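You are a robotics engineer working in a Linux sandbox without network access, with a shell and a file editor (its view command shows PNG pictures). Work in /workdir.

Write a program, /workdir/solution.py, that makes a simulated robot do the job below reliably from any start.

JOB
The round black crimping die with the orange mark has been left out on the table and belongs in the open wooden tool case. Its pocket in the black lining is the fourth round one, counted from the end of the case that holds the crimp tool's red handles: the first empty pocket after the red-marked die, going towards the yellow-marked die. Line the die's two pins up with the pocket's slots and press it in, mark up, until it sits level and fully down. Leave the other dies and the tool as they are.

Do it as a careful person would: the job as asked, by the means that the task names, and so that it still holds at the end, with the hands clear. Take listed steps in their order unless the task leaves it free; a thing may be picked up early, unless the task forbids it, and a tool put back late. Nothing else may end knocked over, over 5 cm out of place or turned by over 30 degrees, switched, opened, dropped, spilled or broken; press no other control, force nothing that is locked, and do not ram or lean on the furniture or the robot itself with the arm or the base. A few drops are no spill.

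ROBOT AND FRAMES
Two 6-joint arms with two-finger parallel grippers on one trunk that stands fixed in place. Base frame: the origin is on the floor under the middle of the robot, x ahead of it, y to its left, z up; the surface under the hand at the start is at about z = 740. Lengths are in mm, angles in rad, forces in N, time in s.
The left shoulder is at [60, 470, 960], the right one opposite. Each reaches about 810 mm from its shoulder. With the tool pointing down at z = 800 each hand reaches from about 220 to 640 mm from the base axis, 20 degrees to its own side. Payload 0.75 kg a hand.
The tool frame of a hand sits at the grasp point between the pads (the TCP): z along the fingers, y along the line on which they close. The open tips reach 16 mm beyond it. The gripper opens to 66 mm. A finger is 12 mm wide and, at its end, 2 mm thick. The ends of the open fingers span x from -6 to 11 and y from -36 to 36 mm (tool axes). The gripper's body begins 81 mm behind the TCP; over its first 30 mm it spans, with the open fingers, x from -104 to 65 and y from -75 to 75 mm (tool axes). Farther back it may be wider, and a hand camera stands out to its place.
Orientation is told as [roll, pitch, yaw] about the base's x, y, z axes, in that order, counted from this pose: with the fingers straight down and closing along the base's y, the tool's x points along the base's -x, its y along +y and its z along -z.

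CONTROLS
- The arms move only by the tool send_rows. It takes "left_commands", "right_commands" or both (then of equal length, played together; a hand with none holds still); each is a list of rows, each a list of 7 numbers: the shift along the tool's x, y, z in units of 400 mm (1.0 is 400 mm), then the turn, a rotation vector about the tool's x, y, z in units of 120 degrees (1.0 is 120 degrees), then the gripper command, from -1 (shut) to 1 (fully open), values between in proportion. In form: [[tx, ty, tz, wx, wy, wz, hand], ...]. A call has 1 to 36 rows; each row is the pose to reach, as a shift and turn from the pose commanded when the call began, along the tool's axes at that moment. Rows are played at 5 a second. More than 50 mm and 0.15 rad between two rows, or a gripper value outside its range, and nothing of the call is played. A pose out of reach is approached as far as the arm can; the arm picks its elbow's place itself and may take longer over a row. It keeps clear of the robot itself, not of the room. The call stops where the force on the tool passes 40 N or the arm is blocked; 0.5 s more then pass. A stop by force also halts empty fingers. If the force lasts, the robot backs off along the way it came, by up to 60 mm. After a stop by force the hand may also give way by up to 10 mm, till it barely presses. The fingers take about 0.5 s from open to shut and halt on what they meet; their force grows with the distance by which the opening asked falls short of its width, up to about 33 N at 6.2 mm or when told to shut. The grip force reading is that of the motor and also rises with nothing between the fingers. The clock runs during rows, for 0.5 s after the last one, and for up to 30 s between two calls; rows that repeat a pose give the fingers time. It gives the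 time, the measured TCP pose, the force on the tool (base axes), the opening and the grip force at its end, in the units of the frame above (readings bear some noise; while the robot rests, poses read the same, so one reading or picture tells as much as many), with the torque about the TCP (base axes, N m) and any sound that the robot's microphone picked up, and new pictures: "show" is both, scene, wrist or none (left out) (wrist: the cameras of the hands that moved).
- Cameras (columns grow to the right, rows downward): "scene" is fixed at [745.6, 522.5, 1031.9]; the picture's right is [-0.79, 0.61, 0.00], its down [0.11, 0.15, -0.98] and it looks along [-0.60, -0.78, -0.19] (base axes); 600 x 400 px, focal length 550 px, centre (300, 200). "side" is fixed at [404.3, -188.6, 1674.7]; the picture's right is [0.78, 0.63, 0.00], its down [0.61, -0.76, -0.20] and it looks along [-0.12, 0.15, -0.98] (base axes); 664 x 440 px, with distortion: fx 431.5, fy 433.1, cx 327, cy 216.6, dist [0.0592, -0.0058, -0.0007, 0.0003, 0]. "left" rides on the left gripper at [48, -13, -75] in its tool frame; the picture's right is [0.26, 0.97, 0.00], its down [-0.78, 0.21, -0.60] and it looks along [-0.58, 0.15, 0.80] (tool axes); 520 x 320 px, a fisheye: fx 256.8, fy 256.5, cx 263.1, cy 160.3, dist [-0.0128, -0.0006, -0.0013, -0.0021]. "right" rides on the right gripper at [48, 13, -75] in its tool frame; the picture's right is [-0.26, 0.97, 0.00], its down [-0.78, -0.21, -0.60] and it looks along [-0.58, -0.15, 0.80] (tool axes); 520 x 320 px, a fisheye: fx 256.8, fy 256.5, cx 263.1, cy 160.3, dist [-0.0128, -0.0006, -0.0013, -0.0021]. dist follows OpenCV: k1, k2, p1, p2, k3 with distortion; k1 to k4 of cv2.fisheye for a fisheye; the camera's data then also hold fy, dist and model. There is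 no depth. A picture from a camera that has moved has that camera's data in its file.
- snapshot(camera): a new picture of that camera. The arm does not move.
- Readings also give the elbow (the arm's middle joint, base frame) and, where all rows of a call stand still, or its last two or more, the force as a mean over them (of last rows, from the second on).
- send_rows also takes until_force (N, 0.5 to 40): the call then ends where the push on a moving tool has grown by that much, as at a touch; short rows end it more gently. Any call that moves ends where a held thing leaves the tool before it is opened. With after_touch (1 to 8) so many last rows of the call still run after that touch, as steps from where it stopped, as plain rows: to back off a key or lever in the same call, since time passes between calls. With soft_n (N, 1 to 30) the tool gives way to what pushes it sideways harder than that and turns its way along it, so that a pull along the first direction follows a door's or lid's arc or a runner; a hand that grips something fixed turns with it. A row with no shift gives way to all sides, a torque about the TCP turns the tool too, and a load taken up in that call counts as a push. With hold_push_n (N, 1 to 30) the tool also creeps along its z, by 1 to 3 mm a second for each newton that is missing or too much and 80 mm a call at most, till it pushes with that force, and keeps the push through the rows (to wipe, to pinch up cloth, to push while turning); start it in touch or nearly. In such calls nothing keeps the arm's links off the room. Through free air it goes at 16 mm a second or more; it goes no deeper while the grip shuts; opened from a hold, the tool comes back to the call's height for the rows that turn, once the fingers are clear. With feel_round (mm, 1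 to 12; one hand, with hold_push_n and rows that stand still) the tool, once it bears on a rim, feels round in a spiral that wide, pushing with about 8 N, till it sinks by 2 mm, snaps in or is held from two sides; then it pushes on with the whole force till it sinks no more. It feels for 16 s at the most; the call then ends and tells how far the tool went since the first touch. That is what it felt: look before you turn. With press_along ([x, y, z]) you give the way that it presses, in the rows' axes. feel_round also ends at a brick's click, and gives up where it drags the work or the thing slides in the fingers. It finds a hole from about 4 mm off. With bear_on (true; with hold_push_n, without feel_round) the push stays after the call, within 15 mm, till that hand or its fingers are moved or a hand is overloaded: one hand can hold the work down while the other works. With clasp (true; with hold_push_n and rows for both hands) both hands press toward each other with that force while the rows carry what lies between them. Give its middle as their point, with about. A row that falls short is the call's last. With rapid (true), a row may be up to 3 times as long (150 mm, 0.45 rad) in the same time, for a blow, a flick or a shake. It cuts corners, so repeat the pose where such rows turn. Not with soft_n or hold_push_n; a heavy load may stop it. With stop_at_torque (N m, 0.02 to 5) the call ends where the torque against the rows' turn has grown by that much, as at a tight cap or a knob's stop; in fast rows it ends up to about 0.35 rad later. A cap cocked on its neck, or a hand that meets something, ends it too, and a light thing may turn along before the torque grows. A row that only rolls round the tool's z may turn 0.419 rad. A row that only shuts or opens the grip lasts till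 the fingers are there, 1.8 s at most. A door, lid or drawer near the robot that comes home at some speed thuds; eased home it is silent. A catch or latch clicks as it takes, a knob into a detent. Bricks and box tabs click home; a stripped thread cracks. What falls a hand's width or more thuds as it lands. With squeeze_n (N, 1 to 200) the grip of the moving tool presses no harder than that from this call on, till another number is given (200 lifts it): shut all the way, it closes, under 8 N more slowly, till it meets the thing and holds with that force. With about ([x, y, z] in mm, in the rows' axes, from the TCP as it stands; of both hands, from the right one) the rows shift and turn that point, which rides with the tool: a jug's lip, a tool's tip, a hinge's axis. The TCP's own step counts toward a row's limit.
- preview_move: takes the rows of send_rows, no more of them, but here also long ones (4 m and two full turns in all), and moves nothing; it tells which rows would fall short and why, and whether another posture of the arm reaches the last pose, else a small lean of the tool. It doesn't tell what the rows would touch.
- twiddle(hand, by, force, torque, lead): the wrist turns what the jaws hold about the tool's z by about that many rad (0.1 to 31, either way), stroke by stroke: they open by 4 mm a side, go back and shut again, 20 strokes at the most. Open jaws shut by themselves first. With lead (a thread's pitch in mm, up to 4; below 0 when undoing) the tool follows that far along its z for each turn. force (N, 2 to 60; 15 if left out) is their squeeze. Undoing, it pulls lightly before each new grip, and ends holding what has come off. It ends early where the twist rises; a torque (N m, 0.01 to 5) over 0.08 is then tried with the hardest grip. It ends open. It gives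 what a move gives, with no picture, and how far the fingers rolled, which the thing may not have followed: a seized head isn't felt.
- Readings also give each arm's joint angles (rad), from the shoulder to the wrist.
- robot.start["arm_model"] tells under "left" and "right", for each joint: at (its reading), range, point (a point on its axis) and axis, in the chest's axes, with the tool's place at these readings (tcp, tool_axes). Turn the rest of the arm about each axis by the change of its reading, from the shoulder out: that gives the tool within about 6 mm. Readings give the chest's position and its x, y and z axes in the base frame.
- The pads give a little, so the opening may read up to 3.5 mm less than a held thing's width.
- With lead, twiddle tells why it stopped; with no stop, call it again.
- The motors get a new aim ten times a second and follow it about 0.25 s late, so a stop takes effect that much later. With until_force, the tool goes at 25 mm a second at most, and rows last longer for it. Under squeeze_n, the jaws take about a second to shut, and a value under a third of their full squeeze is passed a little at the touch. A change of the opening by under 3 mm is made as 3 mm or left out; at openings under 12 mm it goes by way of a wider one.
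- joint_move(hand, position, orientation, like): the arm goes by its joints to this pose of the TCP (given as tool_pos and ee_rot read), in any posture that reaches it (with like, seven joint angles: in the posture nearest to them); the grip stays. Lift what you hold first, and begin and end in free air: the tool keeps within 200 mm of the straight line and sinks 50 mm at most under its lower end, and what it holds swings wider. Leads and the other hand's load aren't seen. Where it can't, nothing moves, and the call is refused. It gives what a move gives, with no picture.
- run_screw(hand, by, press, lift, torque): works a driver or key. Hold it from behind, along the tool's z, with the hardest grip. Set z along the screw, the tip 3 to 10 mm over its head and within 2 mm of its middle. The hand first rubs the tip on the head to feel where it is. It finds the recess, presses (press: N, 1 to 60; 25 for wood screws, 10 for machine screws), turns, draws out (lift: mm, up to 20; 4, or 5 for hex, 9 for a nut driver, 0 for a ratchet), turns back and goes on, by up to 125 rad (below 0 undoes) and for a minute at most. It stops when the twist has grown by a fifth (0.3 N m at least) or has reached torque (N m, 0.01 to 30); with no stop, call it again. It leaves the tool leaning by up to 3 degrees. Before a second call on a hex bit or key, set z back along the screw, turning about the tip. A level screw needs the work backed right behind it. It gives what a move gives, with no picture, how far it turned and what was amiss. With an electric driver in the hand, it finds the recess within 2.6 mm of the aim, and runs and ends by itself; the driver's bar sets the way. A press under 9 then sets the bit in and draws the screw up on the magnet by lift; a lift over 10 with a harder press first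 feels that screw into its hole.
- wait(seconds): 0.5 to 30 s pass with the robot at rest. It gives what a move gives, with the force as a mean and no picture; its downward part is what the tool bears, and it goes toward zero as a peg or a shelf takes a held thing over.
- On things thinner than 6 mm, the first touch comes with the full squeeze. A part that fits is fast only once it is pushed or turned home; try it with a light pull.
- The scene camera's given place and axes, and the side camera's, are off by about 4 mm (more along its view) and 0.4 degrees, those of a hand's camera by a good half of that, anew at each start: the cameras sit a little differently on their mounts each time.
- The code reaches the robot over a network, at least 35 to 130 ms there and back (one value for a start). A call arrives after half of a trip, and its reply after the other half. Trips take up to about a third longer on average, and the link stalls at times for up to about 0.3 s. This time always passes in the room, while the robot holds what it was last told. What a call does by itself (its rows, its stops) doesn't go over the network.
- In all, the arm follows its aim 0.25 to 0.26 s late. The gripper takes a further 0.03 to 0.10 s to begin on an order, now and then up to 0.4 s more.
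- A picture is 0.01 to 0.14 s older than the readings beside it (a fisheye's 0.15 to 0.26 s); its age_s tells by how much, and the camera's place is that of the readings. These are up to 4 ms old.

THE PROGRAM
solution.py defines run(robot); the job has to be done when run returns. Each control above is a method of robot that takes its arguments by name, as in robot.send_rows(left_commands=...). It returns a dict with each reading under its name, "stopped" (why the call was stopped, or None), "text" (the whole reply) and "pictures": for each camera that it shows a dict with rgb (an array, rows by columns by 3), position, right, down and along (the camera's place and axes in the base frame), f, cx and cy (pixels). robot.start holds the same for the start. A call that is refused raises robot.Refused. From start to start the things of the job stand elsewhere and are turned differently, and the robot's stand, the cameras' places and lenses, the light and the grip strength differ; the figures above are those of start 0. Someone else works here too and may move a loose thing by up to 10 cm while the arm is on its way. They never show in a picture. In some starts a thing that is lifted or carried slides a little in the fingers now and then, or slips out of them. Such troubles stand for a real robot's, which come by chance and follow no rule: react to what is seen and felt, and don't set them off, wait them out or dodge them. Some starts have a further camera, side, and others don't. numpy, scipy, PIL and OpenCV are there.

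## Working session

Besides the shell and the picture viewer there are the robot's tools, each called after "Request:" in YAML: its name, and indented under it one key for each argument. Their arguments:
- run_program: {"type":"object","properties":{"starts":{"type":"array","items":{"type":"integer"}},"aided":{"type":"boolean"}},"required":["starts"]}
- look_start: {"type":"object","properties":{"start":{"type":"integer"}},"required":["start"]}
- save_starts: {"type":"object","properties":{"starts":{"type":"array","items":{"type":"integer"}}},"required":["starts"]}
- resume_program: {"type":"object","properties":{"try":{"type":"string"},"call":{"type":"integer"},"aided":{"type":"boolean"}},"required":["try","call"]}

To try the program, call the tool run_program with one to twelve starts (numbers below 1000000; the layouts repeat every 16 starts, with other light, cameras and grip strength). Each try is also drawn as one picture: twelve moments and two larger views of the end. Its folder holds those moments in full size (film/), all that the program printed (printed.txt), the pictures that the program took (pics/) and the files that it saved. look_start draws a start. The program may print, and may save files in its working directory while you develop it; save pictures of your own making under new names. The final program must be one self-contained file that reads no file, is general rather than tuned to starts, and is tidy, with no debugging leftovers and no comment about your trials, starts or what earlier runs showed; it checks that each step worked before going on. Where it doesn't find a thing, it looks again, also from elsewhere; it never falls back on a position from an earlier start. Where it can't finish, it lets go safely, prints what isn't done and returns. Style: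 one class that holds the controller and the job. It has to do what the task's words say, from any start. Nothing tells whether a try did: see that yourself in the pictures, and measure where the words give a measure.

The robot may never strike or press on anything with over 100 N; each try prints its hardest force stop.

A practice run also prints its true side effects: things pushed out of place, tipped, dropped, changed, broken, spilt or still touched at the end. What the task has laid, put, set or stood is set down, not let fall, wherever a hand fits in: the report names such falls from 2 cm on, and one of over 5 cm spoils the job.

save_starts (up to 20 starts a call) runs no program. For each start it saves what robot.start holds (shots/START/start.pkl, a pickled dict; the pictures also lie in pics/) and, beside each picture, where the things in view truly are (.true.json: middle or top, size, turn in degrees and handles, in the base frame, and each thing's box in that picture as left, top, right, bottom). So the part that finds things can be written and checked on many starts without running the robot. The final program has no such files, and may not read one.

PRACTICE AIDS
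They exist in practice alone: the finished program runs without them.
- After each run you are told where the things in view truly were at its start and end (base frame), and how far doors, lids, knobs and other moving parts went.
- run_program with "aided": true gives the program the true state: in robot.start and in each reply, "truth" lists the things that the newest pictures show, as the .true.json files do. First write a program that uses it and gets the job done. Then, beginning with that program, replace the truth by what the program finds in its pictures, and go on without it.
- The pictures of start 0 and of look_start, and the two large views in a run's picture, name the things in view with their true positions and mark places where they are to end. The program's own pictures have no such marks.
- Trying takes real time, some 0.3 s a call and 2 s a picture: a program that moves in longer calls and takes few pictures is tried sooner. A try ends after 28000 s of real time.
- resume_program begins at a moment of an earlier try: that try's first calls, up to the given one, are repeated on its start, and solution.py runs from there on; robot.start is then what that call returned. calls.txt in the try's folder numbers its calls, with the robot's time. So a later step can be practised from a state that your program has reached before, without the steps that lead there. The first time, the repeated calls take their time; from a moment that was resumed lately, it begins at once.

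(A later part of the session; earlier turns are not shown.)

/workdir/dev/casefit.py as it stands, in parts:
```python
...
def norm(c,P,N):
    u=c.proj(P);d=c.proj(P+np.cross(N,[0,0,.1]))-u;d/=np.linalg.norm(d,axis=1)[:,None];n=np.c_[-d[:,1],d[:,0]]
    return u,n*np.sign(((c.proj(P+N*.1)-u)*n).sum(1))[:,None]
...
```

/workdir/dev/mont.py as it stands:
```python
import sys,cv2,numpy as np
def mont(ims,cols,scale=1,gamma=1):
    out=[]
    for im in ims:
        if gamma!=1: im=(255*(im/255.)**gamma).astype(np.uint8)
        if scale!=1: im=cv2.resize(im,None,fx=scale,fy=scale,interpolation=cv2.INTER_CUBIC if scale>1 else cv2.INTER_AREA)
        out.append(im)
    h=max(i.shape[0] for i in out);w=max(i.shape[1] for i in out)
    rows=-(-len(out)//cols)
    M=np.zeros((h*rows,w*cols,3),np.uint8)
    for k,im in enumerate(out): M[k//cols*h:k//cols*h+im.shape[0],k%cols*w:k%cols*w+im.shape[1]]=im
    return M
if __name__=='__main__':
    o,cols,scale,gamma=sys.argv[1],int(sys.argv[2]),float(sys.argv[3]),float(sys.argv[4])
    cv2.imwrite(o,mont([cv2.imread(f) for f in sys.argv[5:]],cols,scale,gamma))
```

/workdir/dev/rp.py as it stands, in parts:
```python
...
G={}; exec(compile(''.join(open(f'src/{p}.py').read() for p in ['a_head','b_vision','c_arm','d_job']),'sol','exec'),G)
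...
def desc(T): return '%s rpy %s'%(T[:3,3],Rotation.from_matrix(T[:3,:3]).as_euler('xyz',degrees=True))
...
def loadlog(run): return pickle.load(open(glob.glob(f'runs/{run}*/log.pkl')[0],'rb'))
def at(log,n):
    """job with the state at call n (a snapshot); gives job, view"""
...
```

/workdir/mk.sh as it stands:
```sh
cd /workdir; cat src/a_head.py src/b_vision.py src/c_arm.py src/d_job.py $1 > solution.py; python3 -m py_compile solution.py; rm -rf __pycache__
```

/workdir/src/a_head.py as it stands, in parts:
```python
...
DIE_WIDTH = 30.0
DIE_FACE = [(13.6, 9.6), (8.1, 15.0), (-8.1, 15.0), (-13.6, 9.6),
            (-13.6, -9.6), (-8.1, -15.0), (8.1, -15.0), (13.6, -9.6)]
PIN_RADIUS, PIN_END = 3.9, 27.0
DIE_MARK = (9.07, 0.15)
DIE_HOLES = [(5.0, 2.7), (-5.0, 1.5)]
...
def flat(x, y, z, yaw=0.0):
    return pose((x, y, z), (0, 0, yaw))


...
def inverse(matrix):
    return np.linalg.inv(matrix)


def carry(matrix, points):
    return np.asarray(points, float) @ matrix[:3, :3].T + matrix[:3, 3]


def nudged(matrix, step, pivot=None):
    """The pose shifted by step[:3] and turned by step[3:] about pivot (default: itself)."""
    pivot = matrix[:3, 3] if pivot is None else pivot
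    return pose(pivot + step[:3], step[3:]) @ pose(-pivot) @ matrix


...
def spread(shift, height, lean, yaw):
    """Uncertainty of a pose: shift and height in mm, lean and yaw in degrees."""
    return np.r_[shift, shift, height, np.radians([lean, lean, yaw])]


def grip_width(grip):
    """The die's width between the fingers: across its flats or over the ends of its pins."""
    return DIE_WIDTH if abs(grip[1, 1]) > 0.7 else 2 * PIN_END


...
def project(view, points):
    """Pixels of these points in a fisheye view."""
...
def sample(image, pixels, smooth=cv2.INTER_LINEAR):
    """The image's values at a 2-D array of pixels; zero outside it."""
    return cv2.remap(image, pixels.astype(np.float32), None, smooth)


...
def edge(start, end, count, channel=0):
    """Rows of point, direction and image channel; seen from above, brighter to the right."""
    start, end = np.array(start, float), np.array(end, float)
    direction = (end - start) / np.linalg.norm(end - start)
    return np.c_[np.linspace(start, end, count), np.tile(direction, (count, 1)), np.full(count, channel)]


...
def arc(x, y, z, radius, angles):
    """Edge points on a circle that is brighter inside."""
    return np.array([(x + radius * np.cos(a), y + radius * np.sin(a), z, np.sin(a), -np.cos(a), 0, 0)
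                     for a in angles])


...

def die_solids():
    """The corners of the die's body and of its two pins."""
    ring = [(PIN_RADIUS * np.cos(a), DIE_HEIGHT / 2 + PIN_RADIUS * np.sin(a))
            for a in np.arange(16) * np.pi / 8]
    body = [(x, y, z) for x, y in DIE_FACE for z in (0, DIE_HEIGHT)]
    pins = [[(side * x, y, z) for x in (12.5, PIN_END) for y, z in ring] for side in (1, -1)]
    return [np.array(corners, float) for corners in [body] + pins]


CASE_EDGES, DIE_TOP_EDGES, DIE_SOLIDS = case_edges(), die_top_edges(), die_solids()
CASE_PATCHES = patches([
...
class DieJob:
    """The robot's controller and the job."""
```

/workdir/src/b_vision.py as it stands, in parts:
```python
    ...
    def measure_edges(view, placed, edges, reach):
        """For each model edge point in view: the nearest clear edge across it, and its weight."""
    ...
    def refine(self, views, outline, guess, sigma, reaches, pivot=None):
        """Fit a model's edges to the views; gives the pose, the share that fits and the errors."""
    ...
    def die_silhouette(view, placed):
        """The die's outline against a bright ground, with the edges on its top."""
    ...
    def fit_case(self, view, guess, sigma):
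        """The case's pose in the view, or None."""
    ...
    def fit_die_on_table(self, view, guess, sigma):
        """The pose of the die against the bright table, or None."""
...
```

View /workdir/ov.png

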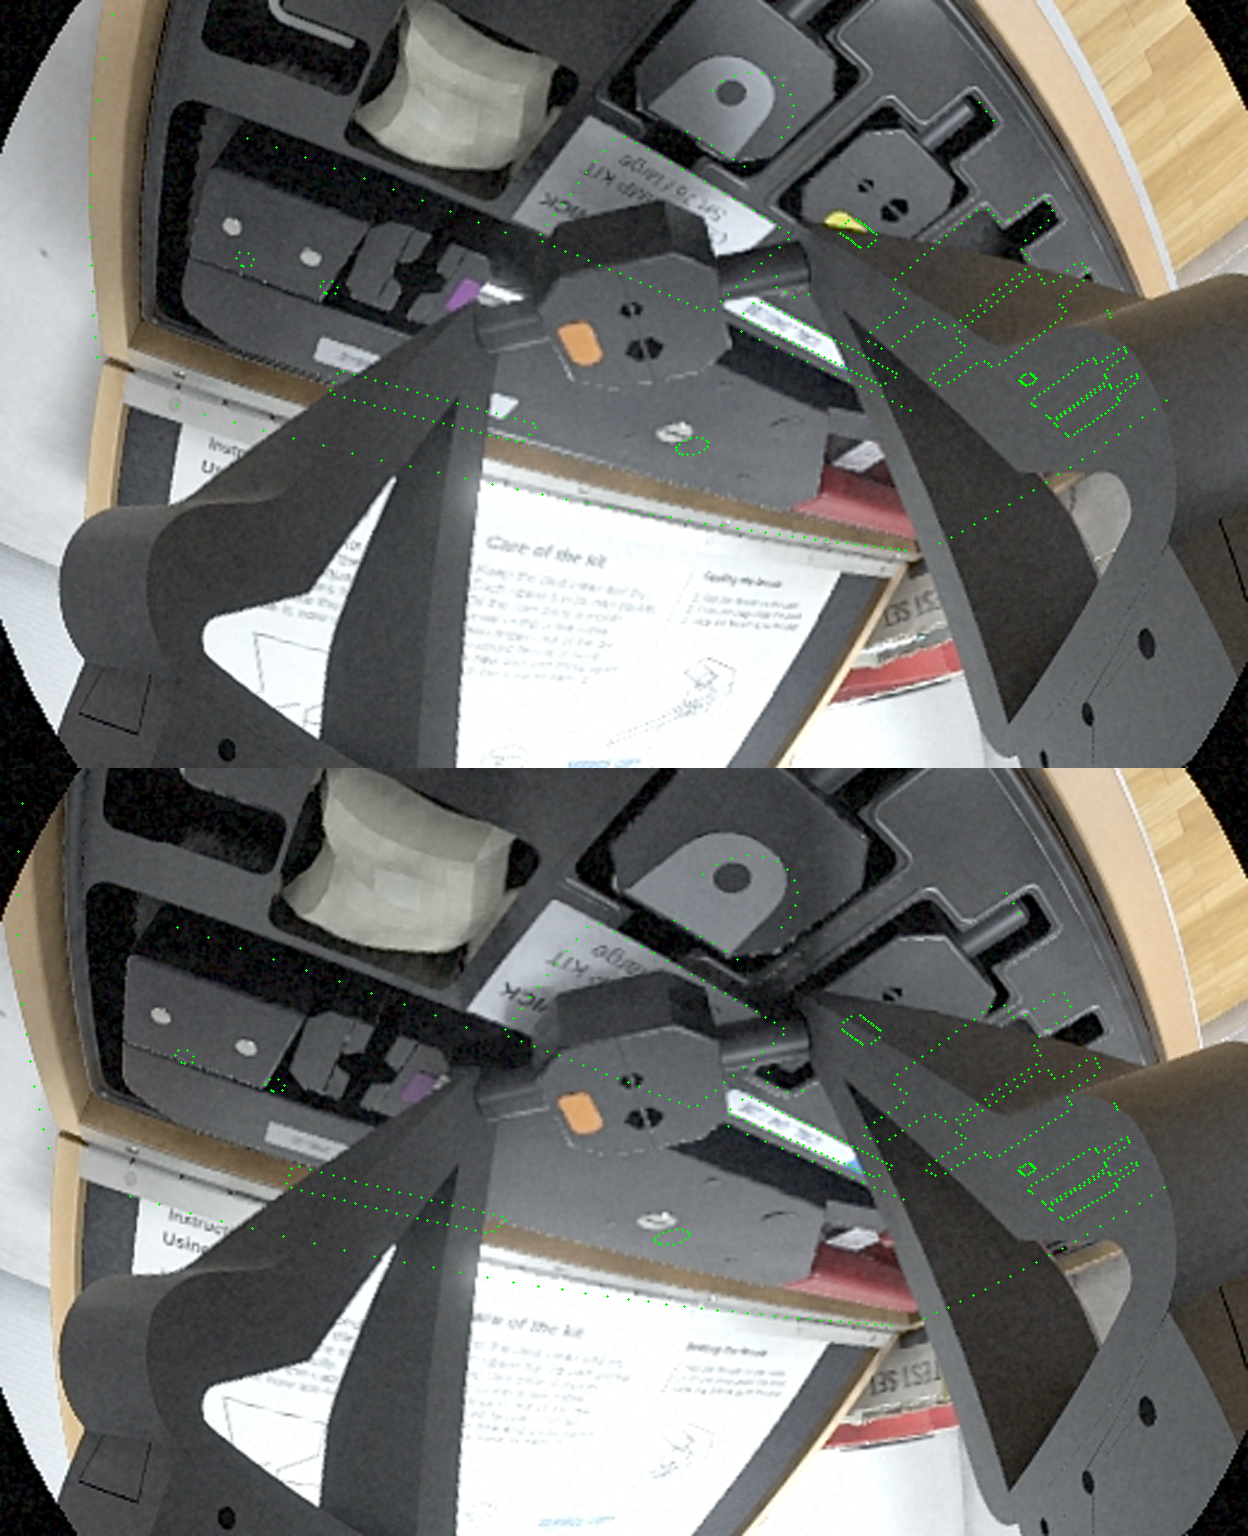

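```bash
cd /workdir && cat > /tmp/t.py <<'E'
exec(open('dev/rp.py').read())
from scipy.optimize import least_squares
# rectify the die on the table at pin-axis height, and the seated dies
ims=[]
def ortho(v,T,z,xr,yr,res=10):
    xs,ys=np.arange(*xr,1/res),np.arange(*yr,1/res)
    P=np.stack(np.broadcast_arrays(xs[None],ys[:,None],z+0*xs[None]),-1)
    im=sample(v.rgb,project(v,carry(T,P)),cv2.INTER_CUBIC).clip(0,255)
    im=(255*(im/255)**.55).astype(np.uint8)[...,::-1].copy()
    for x in (-30,-27,-13.6,0,13.6,27,30): im[::6,int((x-xr[0])*res)]=(0,255,0)
    return im
log=loadlog('008')
for n in (27,29,31,33):
    j,v=at(log,n); st=log[n+1][2]
    g={27:flat(468.7,-116.9,740,np.radians(-43))}.get(n,flat(466,-117.5,740,np.radians(-43)))
    fit=j.fit_die_on_table(v,g,spread(5,5,2,4))
    top=j.refine([v],lambda *_:DIE_TOP_EDGES,fit.pose,spread(3,.05,.05,3),(3,2,1.5))
    print(n,desc(inverse(fit.pose)@top.pose),carry(inverse(top.pose),v.camera[:3,3]))
    ims.append(ortho(v,top.pose,6,(-36,36),(-20,20)))
for n in (142,165):
    j,v=at(log,n); fit=j.fit_case(v,j.case['left'],spread(3,3,1,1))
    ims.append(ortho(v,fit.pose,-2,(-36,36),(-20,60)))
cv2.imwrite('ov.png',np.vstack([mont(ims[:4],2),mont(ims[4:],2)]))
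E
python3 /tmp/t.py
```

```text
27 [0.03 0.12 0.  ] rpy [ 0.   -0.   -0.13] [  0.19 -79.71 133.21]
29 [0.09 0.02 0.  ] rpy [-0.01 -0.   -0.78] [ -7.3  -72.69  87.12]
31 [ 0.15 -0.16  0.  ] rpy [-0.01  0.02 -1.23] [ -6.29 -74.84  69.54]
33 [ 0.13 -0.25  0.01] rpy [ 0.   -0.   -0.11] [-10.01 -74.37  70.26]
```

View /workdir/ov.png

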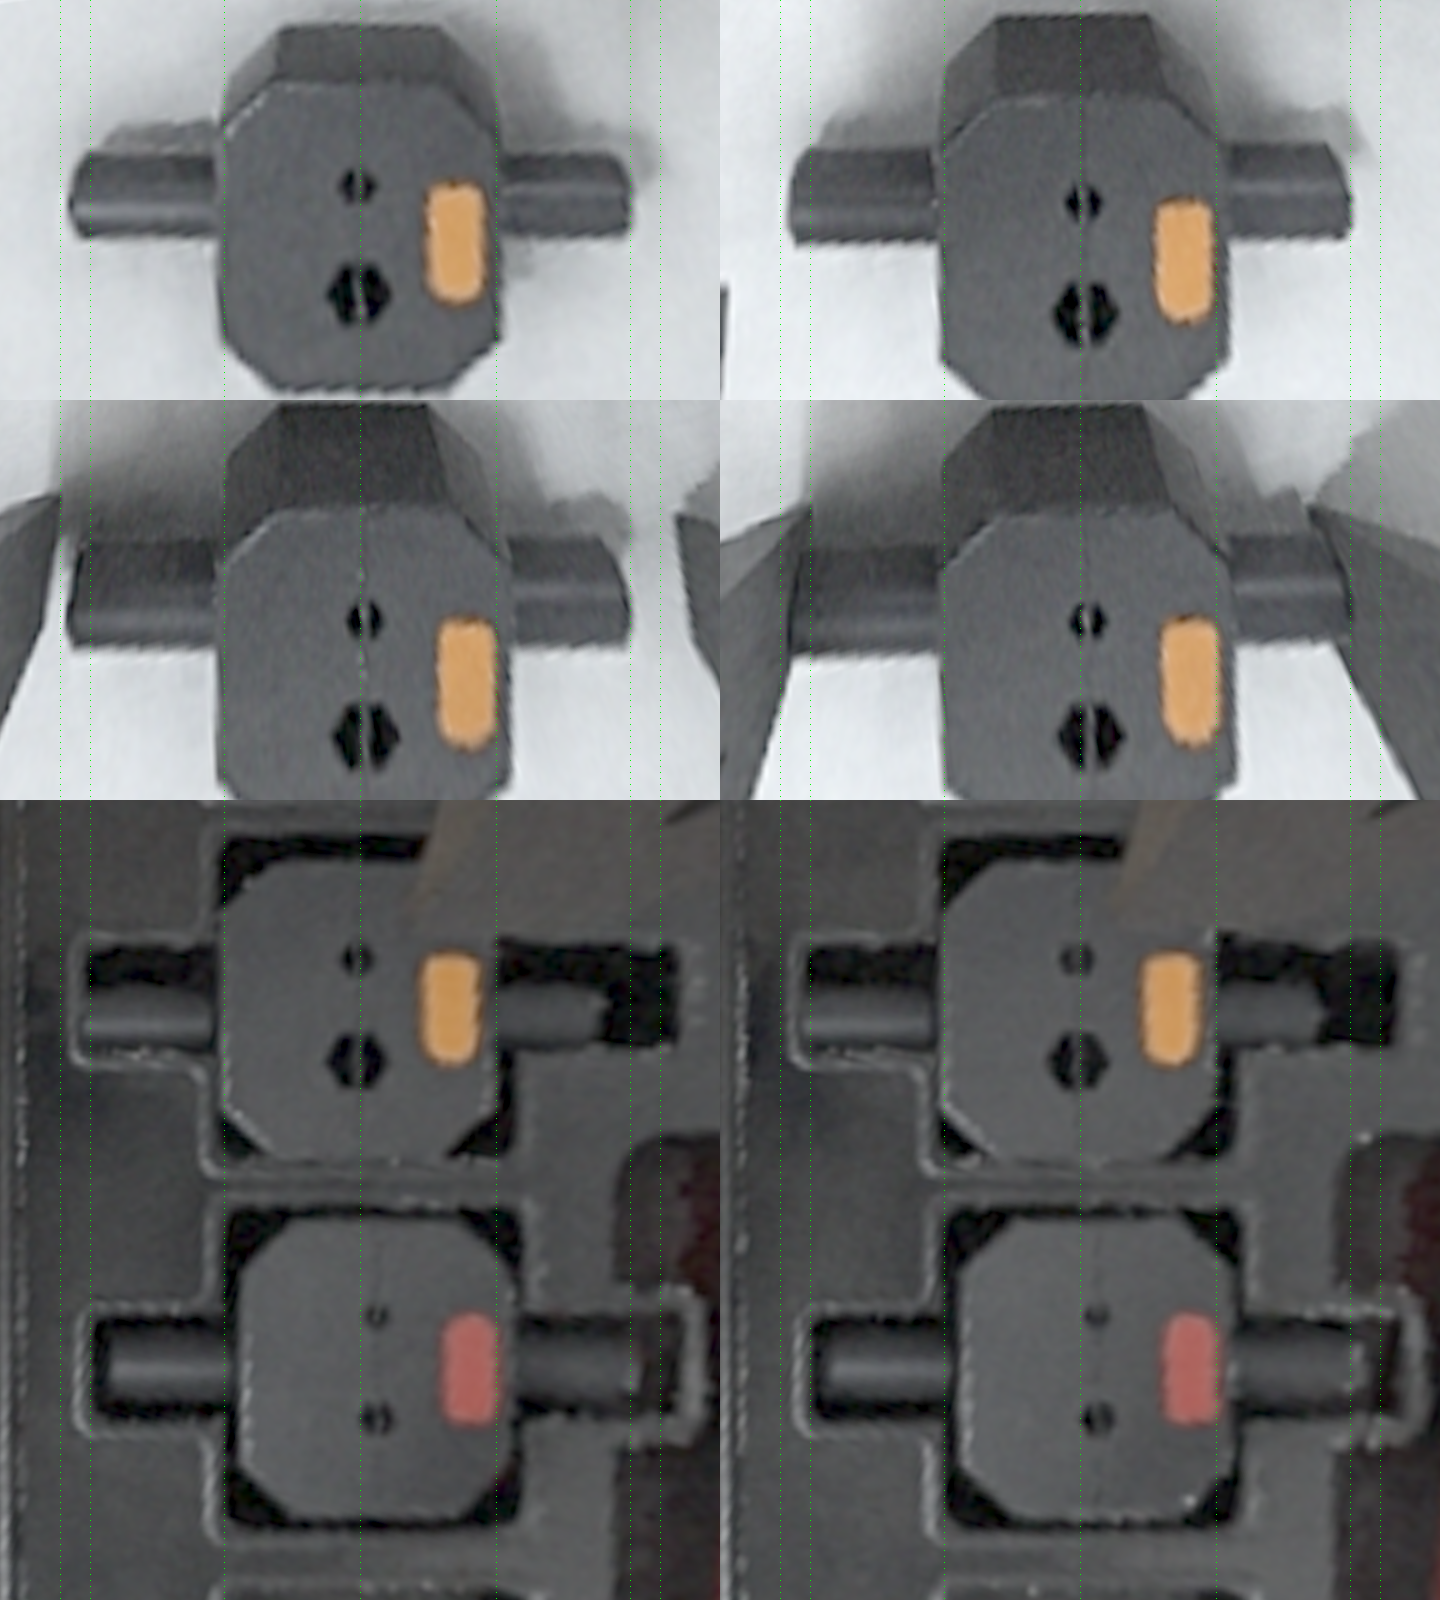

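```bash
cd /workdir && python3 - <<'E'
s=open('src/a_head.py').read()
s=s.replace("PIN_RADIUS, PIN_END = 3.9, 27.0\n","DIE_LENGTH = 54.0\nPIN_RADIUS, PIN_ENDS = 3.9, (25.6, -28.4)\n")
s=s.replace("""    pins = [[(side * x, y, z) for x in (12.5, PIN_END) for y, z in ring] for side in (1, -1)]""","""    pins = [[(x, y, z) for x in (np.copysign(12.5, end), end) for y, z in ring] for end in PIN_ENDS]""")
s=s.replace("else 2 * PIN_END","else DIE_LENGTH")
open('src/a_head.py','w').write(s)
E
cat > dev/diefit2.py <<'E'
exec(open('dev/rp.py').read())
from scipy.optimize import least_squares
DieJob.say=lambda *a:None
V=[]
for run,ns,g in (('005',(14,16,18),flat(514,-203,740,-.68)),('006',(14,16,18),flat(514,-203,740,-.68)),('008',(16,),flat(516,-206,740,-.67)),('008',(27,29,31),flat(466,-117,740,-.75))):
    log=loadlog(run)
    for n in ns:
        j,v=at(log,n); fit=j.fit_die_on_table(v,g,spread(5,5,2,4)); print(run,n,fit.share,desc(fit.pose)); V.append((j,v,fit.pose))
def model(p):
    G['PIN_RADIUS']=p[0]; G['PIN_ENDS']=(p[1],p[1]-54); a,b,c=p[2:5]
    G['DIE_FACE']=[(a,b),(c,15),(-c,15),(-a,b),(-a,-b),(-c,-15),(c,-15),(a,-b)]
    G['DIE_SOLIDS']=G['die_solids']()
    x,y,z,hx,hy=p[5:10]
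    hs=[arc(p[10],yy,p[15],r,np.arange(n)*2*np.pi/n)*[1,1,1,-1,-1,1,1] for yy,r,n in ((p[11],p[12],16),(p[13],p[14],9))]
    box=np.vstack([edge((x-hx,y-hy+1.3,z),(x-hx,y+hy-1.3,z),8),edge((x+hx,y+hy-1.3,z),(x+hx,y-hy+1.3,z),8),edge((x-.9,y+hy,z),(x+.9,y+hy,z),3),edge((x+.9,y-hy,z),(x-.9,y-hy,z),3)])
    G['DIE_TOP_EDGES']=np.vstack(hs+[box])
p=np.array([3.9,25.6,13.6,9.6,8.1,9.07,.15,12,2.28,4.93,0,5,2.7,-5,1.5,12])
S=np.zeros((len(V),7))
for it in range(4):
    model(p); M=[]
    for (j,v,T),s in zip(V,S):
        P=nudged(T,s[:6]); E=j.die_silhouette(v,P); pts,found,ac,w=j.measure_edges(v,P,E,2 if it<2 else 1.5)
        # express each point by barycentric weights on solids/top so it follows the parameters
        C=np.vstack(G['DIE_SOLIDS']+[G['DIE_TOP_EDGES'][:,:3]]); W=np.zeros((len(pts),len(C)))
        for k,q in enumerate(pts):
            d=np.linalg.norm(C-q,axis=1)
            if d.min()<1e-6: W[k,d.argmin()]=1; continue
            n0=sum(len(x) for x in G['DIE_SOLIDS']); D=np.linalg.norm(C[:n0,None]-C[None,:n0],axis=2); gap=d[:n0,None]+d[None,:n0]-D
            a,b=np.unravel_index(gap.argmin(),gap.shape); W[k,a]=d[b]/(d[a]+d[b]); W[k,b]=1-W[k,a]
        M.append((W,found,ac,w))
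    def res(x):
        model(x[:len(p)]); C=np.vstack(G['DIE_SOLIDS']+[G['DIE_TOP_EDGES'][:,:3]]); out=[]
        for (j,v,T),s,(W,found,ac,w) in zip(V,x[len(p):].reshape(-1,7),M):
            out+= [(((project(v,carry(nudged(T,s[:6]),W@C))-found)*ac).sum(1)-.25-s[6])*np.sqrt(w), s[3:5]/.05*.3,[s[6]/.25*.3]]
        return np.concatenate(out)
    r=least_squares(res,np.r_[p,S.ravel()],loss='soft_l1',f_scale=.3,max_nfev=15); p=r.x[:len(p)]; S=r.x[len(p):].reshape(-1,7)
    print(p,np.median(abs(r.fun)),(abs(r.fun)<.8).mean())
print(np.sqrt(np.diag(np.linalg.pinv(r.jac.T@r.jac)))[:len(p)]*.3); print(S*[1,1,1,57,57,57,1])
E
python3 dev/diefit2.py
```

```text
005 14 0.8802395209580839 [ 515.77 -204.42  743.53] rpy [  0.77  -1.96 -38.66]
005 16 0.842391304347826 [ 514.47 -203.98  740.59] rpy [  0.12  -3.   -38.86]
005 18 0.8267326732673267 [ 513.33 -202.84  739.09] rpy [  0.01  -3.39 -38.73]
006 14 0.8802395209580839 [ 514.89 -204.31  743.33] rpy [  0.42  -0.9  -38.61]
006 16 0.8222222222222222 [ 514.28 -203.84  739.82] rpy [  0.02  -2.39 -38.73]
006 18 0.7733990147783252 [ 512.92 -201.87  739.78] rpy [ -0.02  -1.93 -38.68]
008 16 0.86875 [ 514.83 -209.5   735.07] rpy [ -2.19  -1.4  -38.9 ]
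008 27 0.9107142857142857 [ 467.69 -115.9   741.79] rpy [  0.3    0.21 -43.81]
008 29 0.6945812807881774 [ 466.02 -117.91  742.55] rpy [ -0.87  -1.65 -43.04]
008 31 0.6355140186915887 [ 465.12 -117.62  740.76] rpy [ -1.02  -0.51 -43.07]
[ 3.84 25.45 13.6   9.47  7.96  9.19 -0.09 12.39  2.26  4.97  0.03  5.06  3.18 -5.14  1.91 12.06] 0.16484261948584966 0.9586956521739131
[ 3.84 25.45 13.6   9.47  7.92  9.17 -0.09 12.41  2.24  4.94  0.04  5.06  3.2  -5.13  1.92 12.07] 0.16847430281345932 0.9575625680087051
[ 3.83 25.42 13.6   9.47  7.95  9.19 -0.1  12.39  2.25  4.95  0.05  5.06  3.2  -5.14  1.91 12.06] 0.1532662702792058 0.9690385659967409
[ 3.83 25.4  13.61  9.49  7.96  9.22 -0.1  12.36  2.26  4.97  0.06  5.06  3.19 -5.14  1.91 12.05] 0.15460321094753837 0.9684782608695652
[0.02 0.03 0.02 0.04 0.04 0.04 0.03 0.05 0.04 0.04 0.03 0.03 0.03 0.04 0.03 0.04]
[[ 0.18 -0.24 -0.49 -1.31 -0.88  0.07  0.07]
 [ 0.27 -0.38 -0.63 -1.44 -0.93  0.11  0.14]
 [ 0.17 -0.27 -0.41 -1.01 -0.68  0.13  0.2 ]
 [ 0.16 -0.21 -0.4  -1.45 -0.96  0.12  0.12]
 [ 0.12 -0.24 -0.36 -1.35 -0.7   0.09  0.16]
 [ 0.09 -0.14 -0.22 -0.62 -0.38  0.1   0.21]
 [-0.2  -0.54  0.65 -1.83 -0.71 -1.27  0.08]
 [-0.2  -0.48  0.71 -1.77 -0.51 -0.76  0.07]
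 [ 0.2  -0.01 -0.15 -0.45 -1.53 -1.07  0.14]
 [ 0.26  0.09 -0.21 -0.12 -1.4  -0.77  0.19]]
```

```bash
cd /workdir && ls -la . src dev runs && cat mk.sh && cat src/a_head.py
```

```text
.:
total 3680
drwxr-xr-x  8 agent agent    4096 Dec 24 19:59 .
drwxr-xr-x 22 root  root     4096 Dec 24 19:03 ..
drwxr-xr-x  2 agent agent    4096 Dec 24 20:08 dev
-rw-r--r--  1 agent agent     145 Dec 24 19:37 mk.sh
-rw-r--r--  1 agent agent 2136163 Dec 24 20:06 ov.png
-rw-r--r--  1 agent agent     778 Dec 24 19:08 ov.py
-rw-r--r--  1 agent agent 1530771 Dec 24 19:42 ov2.png
drwxr-xr-x  2 agent agent    4096 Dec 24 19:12 pics
drwxr-xr-x 11 agent agent    4096 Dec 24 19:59 runs
drwxr-xr-x 18 agent agent    4096 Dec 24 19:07 shots
-rw-r--r--  1 agent agent   53520 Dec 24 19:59 solution.py
drwxr-xr-x  2 agent agent    4096 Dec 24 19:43 src
drwxr-xr-x  3 agent agent    4096 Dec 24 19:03 start0

dev:
total 137572
drwxr-xr-x 2 agent agent      4096 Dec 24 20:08 .
drwxr-xr-x 8 agent agent      4096 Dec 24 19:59 ..
-rw-r--r-- 1 agent agent       678 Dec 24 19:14 a1.py
-rw-r--r-- 1 agent agent       839 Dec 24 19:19 a2.py
-rw-r--r-- 1 agent agent       481 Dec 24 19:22 a3.py
-rw-r--r-- 1 agent agent      1298 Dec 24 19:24 a4.py
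-rw-r--r-- 1 agent agent   9852007 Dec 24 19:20 ba.pkl
-rw-r--r-- 1 agent agent      2858 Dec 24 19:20 ba.py
-rw-r--r-- 1 agent agent   9852041 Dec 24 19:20 ba2.pkl
-rw-r--r-- 1 agent agent      1395 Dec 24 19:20 ba2.py
-rw-r--r-- 1 agent agent   9832343 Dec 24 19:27 ba3.pkl
-rw-r--r-- 1 agent agent      1151 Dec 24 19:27 ba3.py
-rw-r--r-- 1 agent agent      1781 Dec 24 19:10 base.py
-rw-r--r-- 1 agent agent      1761 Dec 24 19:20 cam.py
-rw-r--r-- 1 agent agent   9833598 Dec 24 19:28 case.pkl
-rw-r--r-- 1 agent agent      4628 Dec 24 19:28 casefit.py
-rw-r--r-- 1 agent agent     10082 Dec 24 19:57 d_job_draft.py
-rw-r--r-- 1 agent agent      4351 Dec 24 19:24 diefit.py
-rw-r--r-- 1 agent agent      2523 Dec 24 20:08 diefit2.py
-rw-r--r-- 1 agent agent       776 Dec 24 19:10 e1.py
-rw-r--r-- 1 agent agent       836 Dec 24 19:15 e2.py
-rw-r--r-- 1 agent agent      1807 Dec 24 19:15 e2r.py
-rw-r--r-- 1 agent agent      1213 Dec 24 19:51 e5.py
-rw-r--r-- 1 agent agent      3149 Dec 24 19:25 fingerfit.py
-rw-r--r-- 1 agent agent      1047 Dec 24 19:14 kin.py
-rw-r--r-- 1 agent agent       748 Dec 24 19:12 mont.py
-rw-r--r-- 1 agent agent      1711 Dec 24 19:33 off.py
-rw-r--r-- 1 agent agent      1548 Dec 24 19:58 plan.py
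-rw-r--r-- 1 agent agent      1854 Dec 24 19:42 rp.py
-rw-r--r-- 1 agent agent      1259 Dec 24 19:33 t1.py
-rw-r--r-- 1 agent agent       809 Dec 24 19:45 tr.py
-rw-r--r-- 1 agent agent 101357233 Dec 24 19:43 views.pkl
-rw-r--r-- 1 agent agent      1144 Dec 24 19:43 views.py
-rw-r--r-- 1 agent agent      1663 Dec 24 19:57 wrap.py

runs:
total 44
drwxr-xr-x 11 agent agent 4096 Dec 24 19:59 .
drwxr-xr-x  8 agent agent 4096 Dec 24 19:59 ..
drwxr-xr-x  4 agent agent 4096 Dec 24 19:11 002_start0
drwxr-xr-x  4 agent agent 4096 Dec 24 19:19 003_start1
drwxr-xr-x  4 agent agent 4096 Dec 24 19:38 004_start1
drwxr-xr-x  4 agent agent 4096 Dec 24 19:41 005_start1
drwxr-xr-x  4 agent agent 4096 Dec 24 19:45 006_start1
drwxr-xr-x  4 agent agent 4096 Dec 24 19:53 007_start10
drwxr-xr-x  4 agent agent 4096 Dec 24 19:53 007_start11
drwxr-xr-x  4 agent agent 4096 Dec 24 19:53 007_start15
drwxr-xr-x  4 agent agent 4096 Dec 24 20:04 008_start1

src:
total 68
drwxr-xr-x 2 agent agent  4096 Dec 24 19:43 .
drwxr-xr-x 8 agent agent  4096 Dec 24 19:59 ..
-rw-r--r-- 1 agent agent 11416 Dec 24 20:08 a_head.py
-rw-r--r-- 1 agent agent 13044 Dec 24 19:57 b_vision.py
-rw-r--r-- 1 agent agent  9799 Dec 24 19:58 c_arm.py
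-rw-r--r-- 1 agent agent 17632 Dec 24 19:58 d_job.py
cd /workdir; cat src/a_head.py src/b_vision.py src/c_arm.py src/d_job.py $1 > solution.py; python3 -m py_compile solution.py; rm -rf __pycache__
"""Put the orange-marked crimping die back into its pocket in the tool case.

The joint readings are some degrees off, so each hand steers by its own camera:
models of the fingers, the die and the case are fitted to its pictures. No hand
reaches both the die and the pocket, so the right hand sets the die down on the
flat strip of the lining, and the left hand takes it from there, lowers it into
the pocket and presses it home.

Lengths are in mm, angles in rad, poses are 4 x 4 matrices.
Die frame: origin under its middle, x along the pins towards the mark, z up.
Case frame: origin in the middle of the die's pocket at the level of the lining,
x towards the hinge, y towards the red handles, z up.
"""
from itertools import product
from types import SimpleNamespace

import cv2
import numpy as np
from scipy.spatial.transform import Rotation

TABLE_Z = 740.0
LINING_Z = TABLE_Z + 22.0
POCKET_DEPTH = 11.0
DIE_HEIGHT = 12.0
DIE_WIDTH = 30.0
DIE_FACE = [(13.6, 9.6), (8.1, 15.0), (-8.1, 15.0), (-13.6, 9.6),
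            (-13.6, -9.6), (-8.1, -15.0), (8.1, -15.0), (13.6, -9.6)]
DIE_LENGTH = 54.0
PIN_RADIUS, PIN_ENDS = 3.9, (25.6, -28.4)
DIE_MARK = (9.07, 0.15)
DIE_HOLES = [(5.0, 2.7), (-5.0, 1.5)]

# The row of pockets from the handles' end: middle, and whether it is empty.
POCKETS = [(1.7, 111.4, True), (1.2, 74.7, True), (0.4, 36.6, False), (0.0, 0.0, True),
           (-0.5, -36.9, True), (-1.0, -74.6, False), (-1.6, -113.0, False)]
RED_MARK, YELLOW_MARK = (9.8, 36.6), (8.5, -74.6)
LABELS = [(17.35, 43.4, -129.2, -86.3, 0.0), (34.85, 41.0, -79.15, -18.2, 0.0),
          (90.8, 100.1, -153.2, -102.6, 5.0)]
SCREWS = [(83.26, -58.3, 5.0, 4.5), (66.8, -178.9, 5.0, 1.8), (67.1, -161.5, 5.0, 1.8)]

# The flat strip of lining between the pockets and the crimp tool.
STRIP_X, STRIP_YS = 29.0, (-110.0, -97.0, -75.0, -55.0)

# One finger in the tool frame, with y counted outwards from its gripping edge.
TIP = np.array([2.4, 0.0, 15.7])
FINGER_EDGES = [((13.4, 13.9, -10.6), (8.4, 3.5, 13.8), 12),
                ((4.6, 0.0, 15.75), (0.3, 0.0, 15.6), 5),
                ((-2.3, 0.3, 12.3), (-16.0, 4.05, -25.0), 14)]
FINGER_SOLIDS = [[(6, 0, 15.8), (-1.2, 0, 15.6), (8, 2.5, 16), (13.7, 14.5, -12), (18, 24, -34), (-30, 8, -62)],
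                 [(18, 4, -34), (18, 24, -34), (26, 4, -43), (26, 28, -43), (26, 4, -52), (26, 32, -52),
                  (-40, 12, -62), (10, 60, -62), (-30, 60, -72)]]
HAND_POINTS = np.array(
    list(product(np.linspace(-104, 65, 6), np.linspace(-75, 75, 5), (-81, -111)))
    + list(product((-45, 45), (-45, 45), (-160, -210))) + list(product((-30, 26), (-62, 62), (-50,))))
MAX_OPENING = 66.0

ROW_UNITS = np.r_[[400.0] * 3, [np.radians(120)] * 3]
DOWN = np.diag([-1.0, 1.0, -1.0, 1.0])
SPARE = 28.0  # of the arm's span kept in hand: near full stretch, friction reads as a large force
DEAD_BAND = np.array([0.002, 0.017, 0.005, 0.003, 0.003, 0.003])  # of each joint, either way
SAG_GAIN = np.array([0.4, 1.0, 0.5, 0.4, 0.4, 0.4])

BLACK, GREY, WHITE = (35, 35, 35), (55, 55, 55), (205, 205, 205)
WOOD, RED, BLUE = (180, 130, 75), (165, 40, 45), (50, 110, 200)
YELLOW, ORANGE = (180, 175, 50), (200, 110, 35)


def pose(position=(0, 0, 0), turn=(0, 0, 0)):
    """The pose with this position and rotation vector."""
    matrix = np.eye(4)
    matrix[:3, :3] = Rotation.from_rotvec(turn).as_matrix()
    matrix[:3, 3] = position
    return matrix


def flat(x, y, z, yaw=0.0):
    return pose((x, y, z), (0, 0, yaw))


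def raised(matrix, height):
    return pose((0, 0, height)) @ matrix


def grasp(yaw, lean, height):
    """The tool's pose in the die frame, fingertips at this height, leaning to its camera's side."""
    return flat(0, 0, height, yaw) @ pose(turn=(0, -lean, 0)) @ DOWN @ pose(-TIP)


def inverse(matrix):
    return np.linalg.inv(matrix)


def carry(matrix, points):
    return np.asarray(points, float) @ matrix[:3, :3].T + matrix[:3, 3]


def nudged(matrix, step, pivot=None):
    """The pose shifted by step[:3] and turned by step[3:] about pivot (default: itself)."""
    pivot = matrix[:3, 3] if pivot is None else pivot
    return pose(pivot + step[:3], step[3:]) @ pose(-pivot) @ matrix


def between(start, end):
    """The step that nudges start into end."""
    turn = Rotation.from_matrix(end[:3, :3] @ start[:3, :3].T).as_rotvec()
    return np.r_[end[:3, 3] - start[:3, 3], turn]


def heading(matrix):
    return np.arctan2(matrix[1, 0], matrix[0, 0])


def tilt(matrix):
    return np.arccos(np.clip(matrix[2, 2], -1, 1))


def spread(shift, height, lean, yaw):
    """Uncertainty of a pose: shift and height in mm, lean and yaw in degrees."""
    return np.r_[shift, shift, height, np.radians([lean, lean, yaw])]


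def grip_width(grip):
    """The die's width between the fingers: across its flats or over the ends of its pins."""
    return DIE_WIDTH if abs(grip[1, 1]) > 0.7 else DIE_LENGTH


def is_clear(tool):
    """Whether the hand's body, at this pose in the case frame, keeps off table, case, lid and test set."""
    x, y, z = carry(tool, HAND_POINTS).T
    ground = np.full(len(x), TABLE_Z - LINING_Z)
    ground = np.where((x > -65) & (y > -230), 8 + np.maximum(x - 105, 0), ground)
    ground = np.where((x > 210) & (y < -460), 220, ground)
    return bool(np.all(z > ground + 14))


def project(view, points):
    """Pixels of these points in a fisheye view."""
    local = (points - view.camera[:3, 3].astype(points.dtype)) @ view.camera[:3, :3].astype(points.dtype)
    radius = np.hypot(local[..., 0], local[..., 1]) + 1e-9
    angle = np.arctan2(radius, local[..., 2])
    squared = np.minimum(angle, 1.5) ** 2
    k1, k2, k3, k4 = view.dist
    bent = angle * (1 + squared * (k1 + squared * (k2 + squared * (k3 + squared * k4))))
    return local[..., :2] * (bent / radius)[..., None] * view.focal + view.centre


def sample(image, pixels, smooth=cv2.INTER_LINEAR):
    """The image's values at a 2-D array of pixels; zero outside it."""
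    return cv2.remap(image, pixels.astype(np.float32), None, smooth)


def tones(rgb):
    """Brightness and two colour differences, with the dark tones lifted."""
    red, green, blue = np.moveaxis(np.sqrt(np.asarray(rgb, np.float32)), -1, 0)
    return np.stack([(red + green + blue) / 3, 1.5 * (red - green), 1.5 * (green - blue)], -1)


def patches(areas):
    """Sample points and their tones for areas (x0, x1, y0, y1, z, nx, ny, colour)."""
    points, colours = [], []
    for x0, x1, y0, y1, z, nx, ny, colour in areas:
        grid = list(product(np.linspace(x0, x1, nx), np.linspace(y0, y1, ny), [z]))
        points += grid
        colours += [colour] * len(grid)
    return np.array(points, np.float32), tones(colours)


def edge(start, end, count, channel=0):
    """Rows of point, direction and image channel; seen from above, brighter to the right."""
    start, end = np.array(start, float), np.array(end, float)
    direction = (end - start) / np.linalg.norm(end - start)
    return np.c_[np.linspace(start, end, count), np.tile(direction, (count, 1)), np.full(count, channel)]


def loop(corners, z, pitch, margin):
    """Edges round a polygon: brighter inside if its corners run clockwise."""
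    rows = []
    for start, end in zip(corners, np.roll(corners, -1, axis=0)):
        start, end = np.r_[start, z], np.r_[end, z]
        length = np.linalg.norm(end - start)
        inset = (end - start) / length * min(margin, 0.45 * length)
        rows.append(edge(start + inset, end - inset, int(max(length - 2 * margin, 0) / pitch) + 1))
    return np.vstack(rows)


def bright_box(x0, x1, y0, y1, z, pitch):
    return loop([(x0, y0), (x0, y1), (x1, y1), (x1, y0)], z, pitch, 1.3)


def arc(x, y, z, radius, angles):
    """Edge points on a circle that is brighter inside."""
    return np.array([(x + radius * np.cos(a), y + radius * np.sin(a), z, np.sin(a), -np.cos(a), 0, 0)
                     for a in angles])


def mark_edges(middle, z):
    x, y = middle
    return bright_box(x - 2.28, x + 2.28, y - 4.93, y + 4.93, z, 0.9)


def case_edges():
    rows = [bright_box(*label, 2.5) for label in LABELS]
    rows += [arc(*screw, np.arange(0, 2 * np.pi, 1.8 / screw[3])) for screw in SCREWS]
    rows += [mark_edges(RED_MARK, 0.8), mark_edges(YELLOW_MARK, 0.8),
             edge((44.4, 5, 0), (44.4, -75, 0), 14), edge((44.65, -135, 0), (44.65, -185, 0), 10),
             arc(2.3, -113.75, 1.1, 8.0, np.linspace(1.6, 4.7, 12)),
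             edge((10.5, -107, 1), (10.5, -120, 1), 6), edge((118, -190, 8.4), (118, 120, 8.4), 40)]
    for x, y, empty in POCKETS:
        half = [(31.15, 5.55), (15.25, 5.55), (15.25, 16.35),
                (-15.25, 16.35), (-15.25, 5.55), (-28.2, 5.55)]
        rim = loop(half + [(a, -b) for a, b in half[::-1]], -0.6, 2.2, 2.4)
        keep = (rim[:, 0] < (32 if -80 < y < 10 else 16)) & (empty | (np.abs(rim[:, 0]) > 28))
        rows.append(rim[keep] + [x, y, 0, 0, 0, 0, 0])
    return np.vstack(rows)


def case_walls(eye):
    """Those edges of the wooden walls that stand out when seen from eye."""
    rows = []
    if eye[0] < -40:
        rows.append(edge((-38.9, 130, 6.9), (-38.9, -190, 6.9), 54))
    if eye[0] < -52:
        rows.append(edge((-47.4, -120, -22), (-47.4, 60, -22), 20, 1))
    if eye[1] > -200:
        rows.append(edge((110, -212.4, 6.9), (-35, -212.4, 6.9), 20, 1))
    if eye[1] < 135:
        rows.append(edge((-35, 147.6, 6.9), (110, 147.6, 6.9), 20, 1))
    return rows


def die_top_edges():
    holes = [arc(0, y, DIE_HEIGHT, radius, np.arange(0, 2 * np.pi, 1 / radius)) * [1, 1, 1, -1, -1, 1, 1]
             for y, radius in DIE_HOLES]
    return np.vstack(holes + [mark_edges(DIE_MARK, DIE_HEIGHT)])


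def die_solids():
    """The corners of the die's body and of its two pins."""
    ring = [(PIN_RADIUS * np.cos(a), DIE_HEIGHT / 2 + PIN_RADIUS * np.sin(a))
            for a in np.arange(16) * np.pi / 8]
    body = [(x, y, z) for x, y in DIE_FACE for z in (0, DIE_HEIGHT)]
    pins = [[(x, y, z) for x in (np.copysign(12.5, end), end) for y, z in ring] for end in PIN_ENDS]
    return [np.array(corners, float) for corners in [body] + pins]


CASE_EDGES, DIE_TOP_EDGES, DIE_SOLIDS = case_edges(), die_top_edges(), die_solids()
CASE_PATCHES = patches([
    (-43, -43, -205, 140, 7, 1, 30, WOOD), (-30, 110, -208, -208, 7, 8, 1, WOOD),
    (-30, 110, 143, 143, 7, 8, 1, WOOD), (-31, -5, -192, 126, 0, 3, 24, BLACK),
    (8, 26, -60, 18, 0, 2, 7, BLACK), (8, 22, 56, 126, 0, 2, 6, BLACK),
    (50, 50, -190, 0, 0, 1, 16, BLACK), (72, 108, -90, -5, 4, 3, 6, GREY),
    (21, 40, -125, -90, 0, 3, 5, WHITE), (38, 38, -76, -39, 0, 1, 7, WHITE),
    (37, 39, -31, -22, 0, 2, 4, BLUE), (52, 52, 20, 60, 4, 1, 5, RED),
    (45, 45, 70, 112, 4, 1, 5, RED), (103, 103, 28, 115, 4, 1, 9, RED),
    (9, 10.6, 34, 39, 1, 2, 4, RED), (7.7, 9.3, -77, -72, 1, 2, 4, YELLOW),
    (126, 126, -190, 125, 8, 1, 14, WHITE)])
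DIE_AREAS = [(8, 10, -3, 3, 12, 2, 4, ORANGE), (-10, 2, -10, 10, 12, 4, 5, GREY),
             (8, 8, -10, 10, 12, 1, 2, GREY), (19, 24, 0, 0, 7, 3, 1, GREY),
             (-24, -19, 0, 0, 7, 3, 1, GREY)]
DIE_PATCHES = patches(DIE_AREAS + [(-1, 1, 4, 6, 12, 2, 2, (12, 12, 12))])
DIE_ON_TABLE_PATCHES = patches(DIE_AREAS + [
    (-16, 16, -23, 23, 6, 5, 2, WHITE), (-24, 24, -13, 13, 6, 2, 2, WHITE),
    (-35, 35, -10, 10, 6, 2, 3, WHITE)])


class Trouble(Exception):
    """A step did not work."""


class DieJob:
    """The robot's controller and the job."""
```

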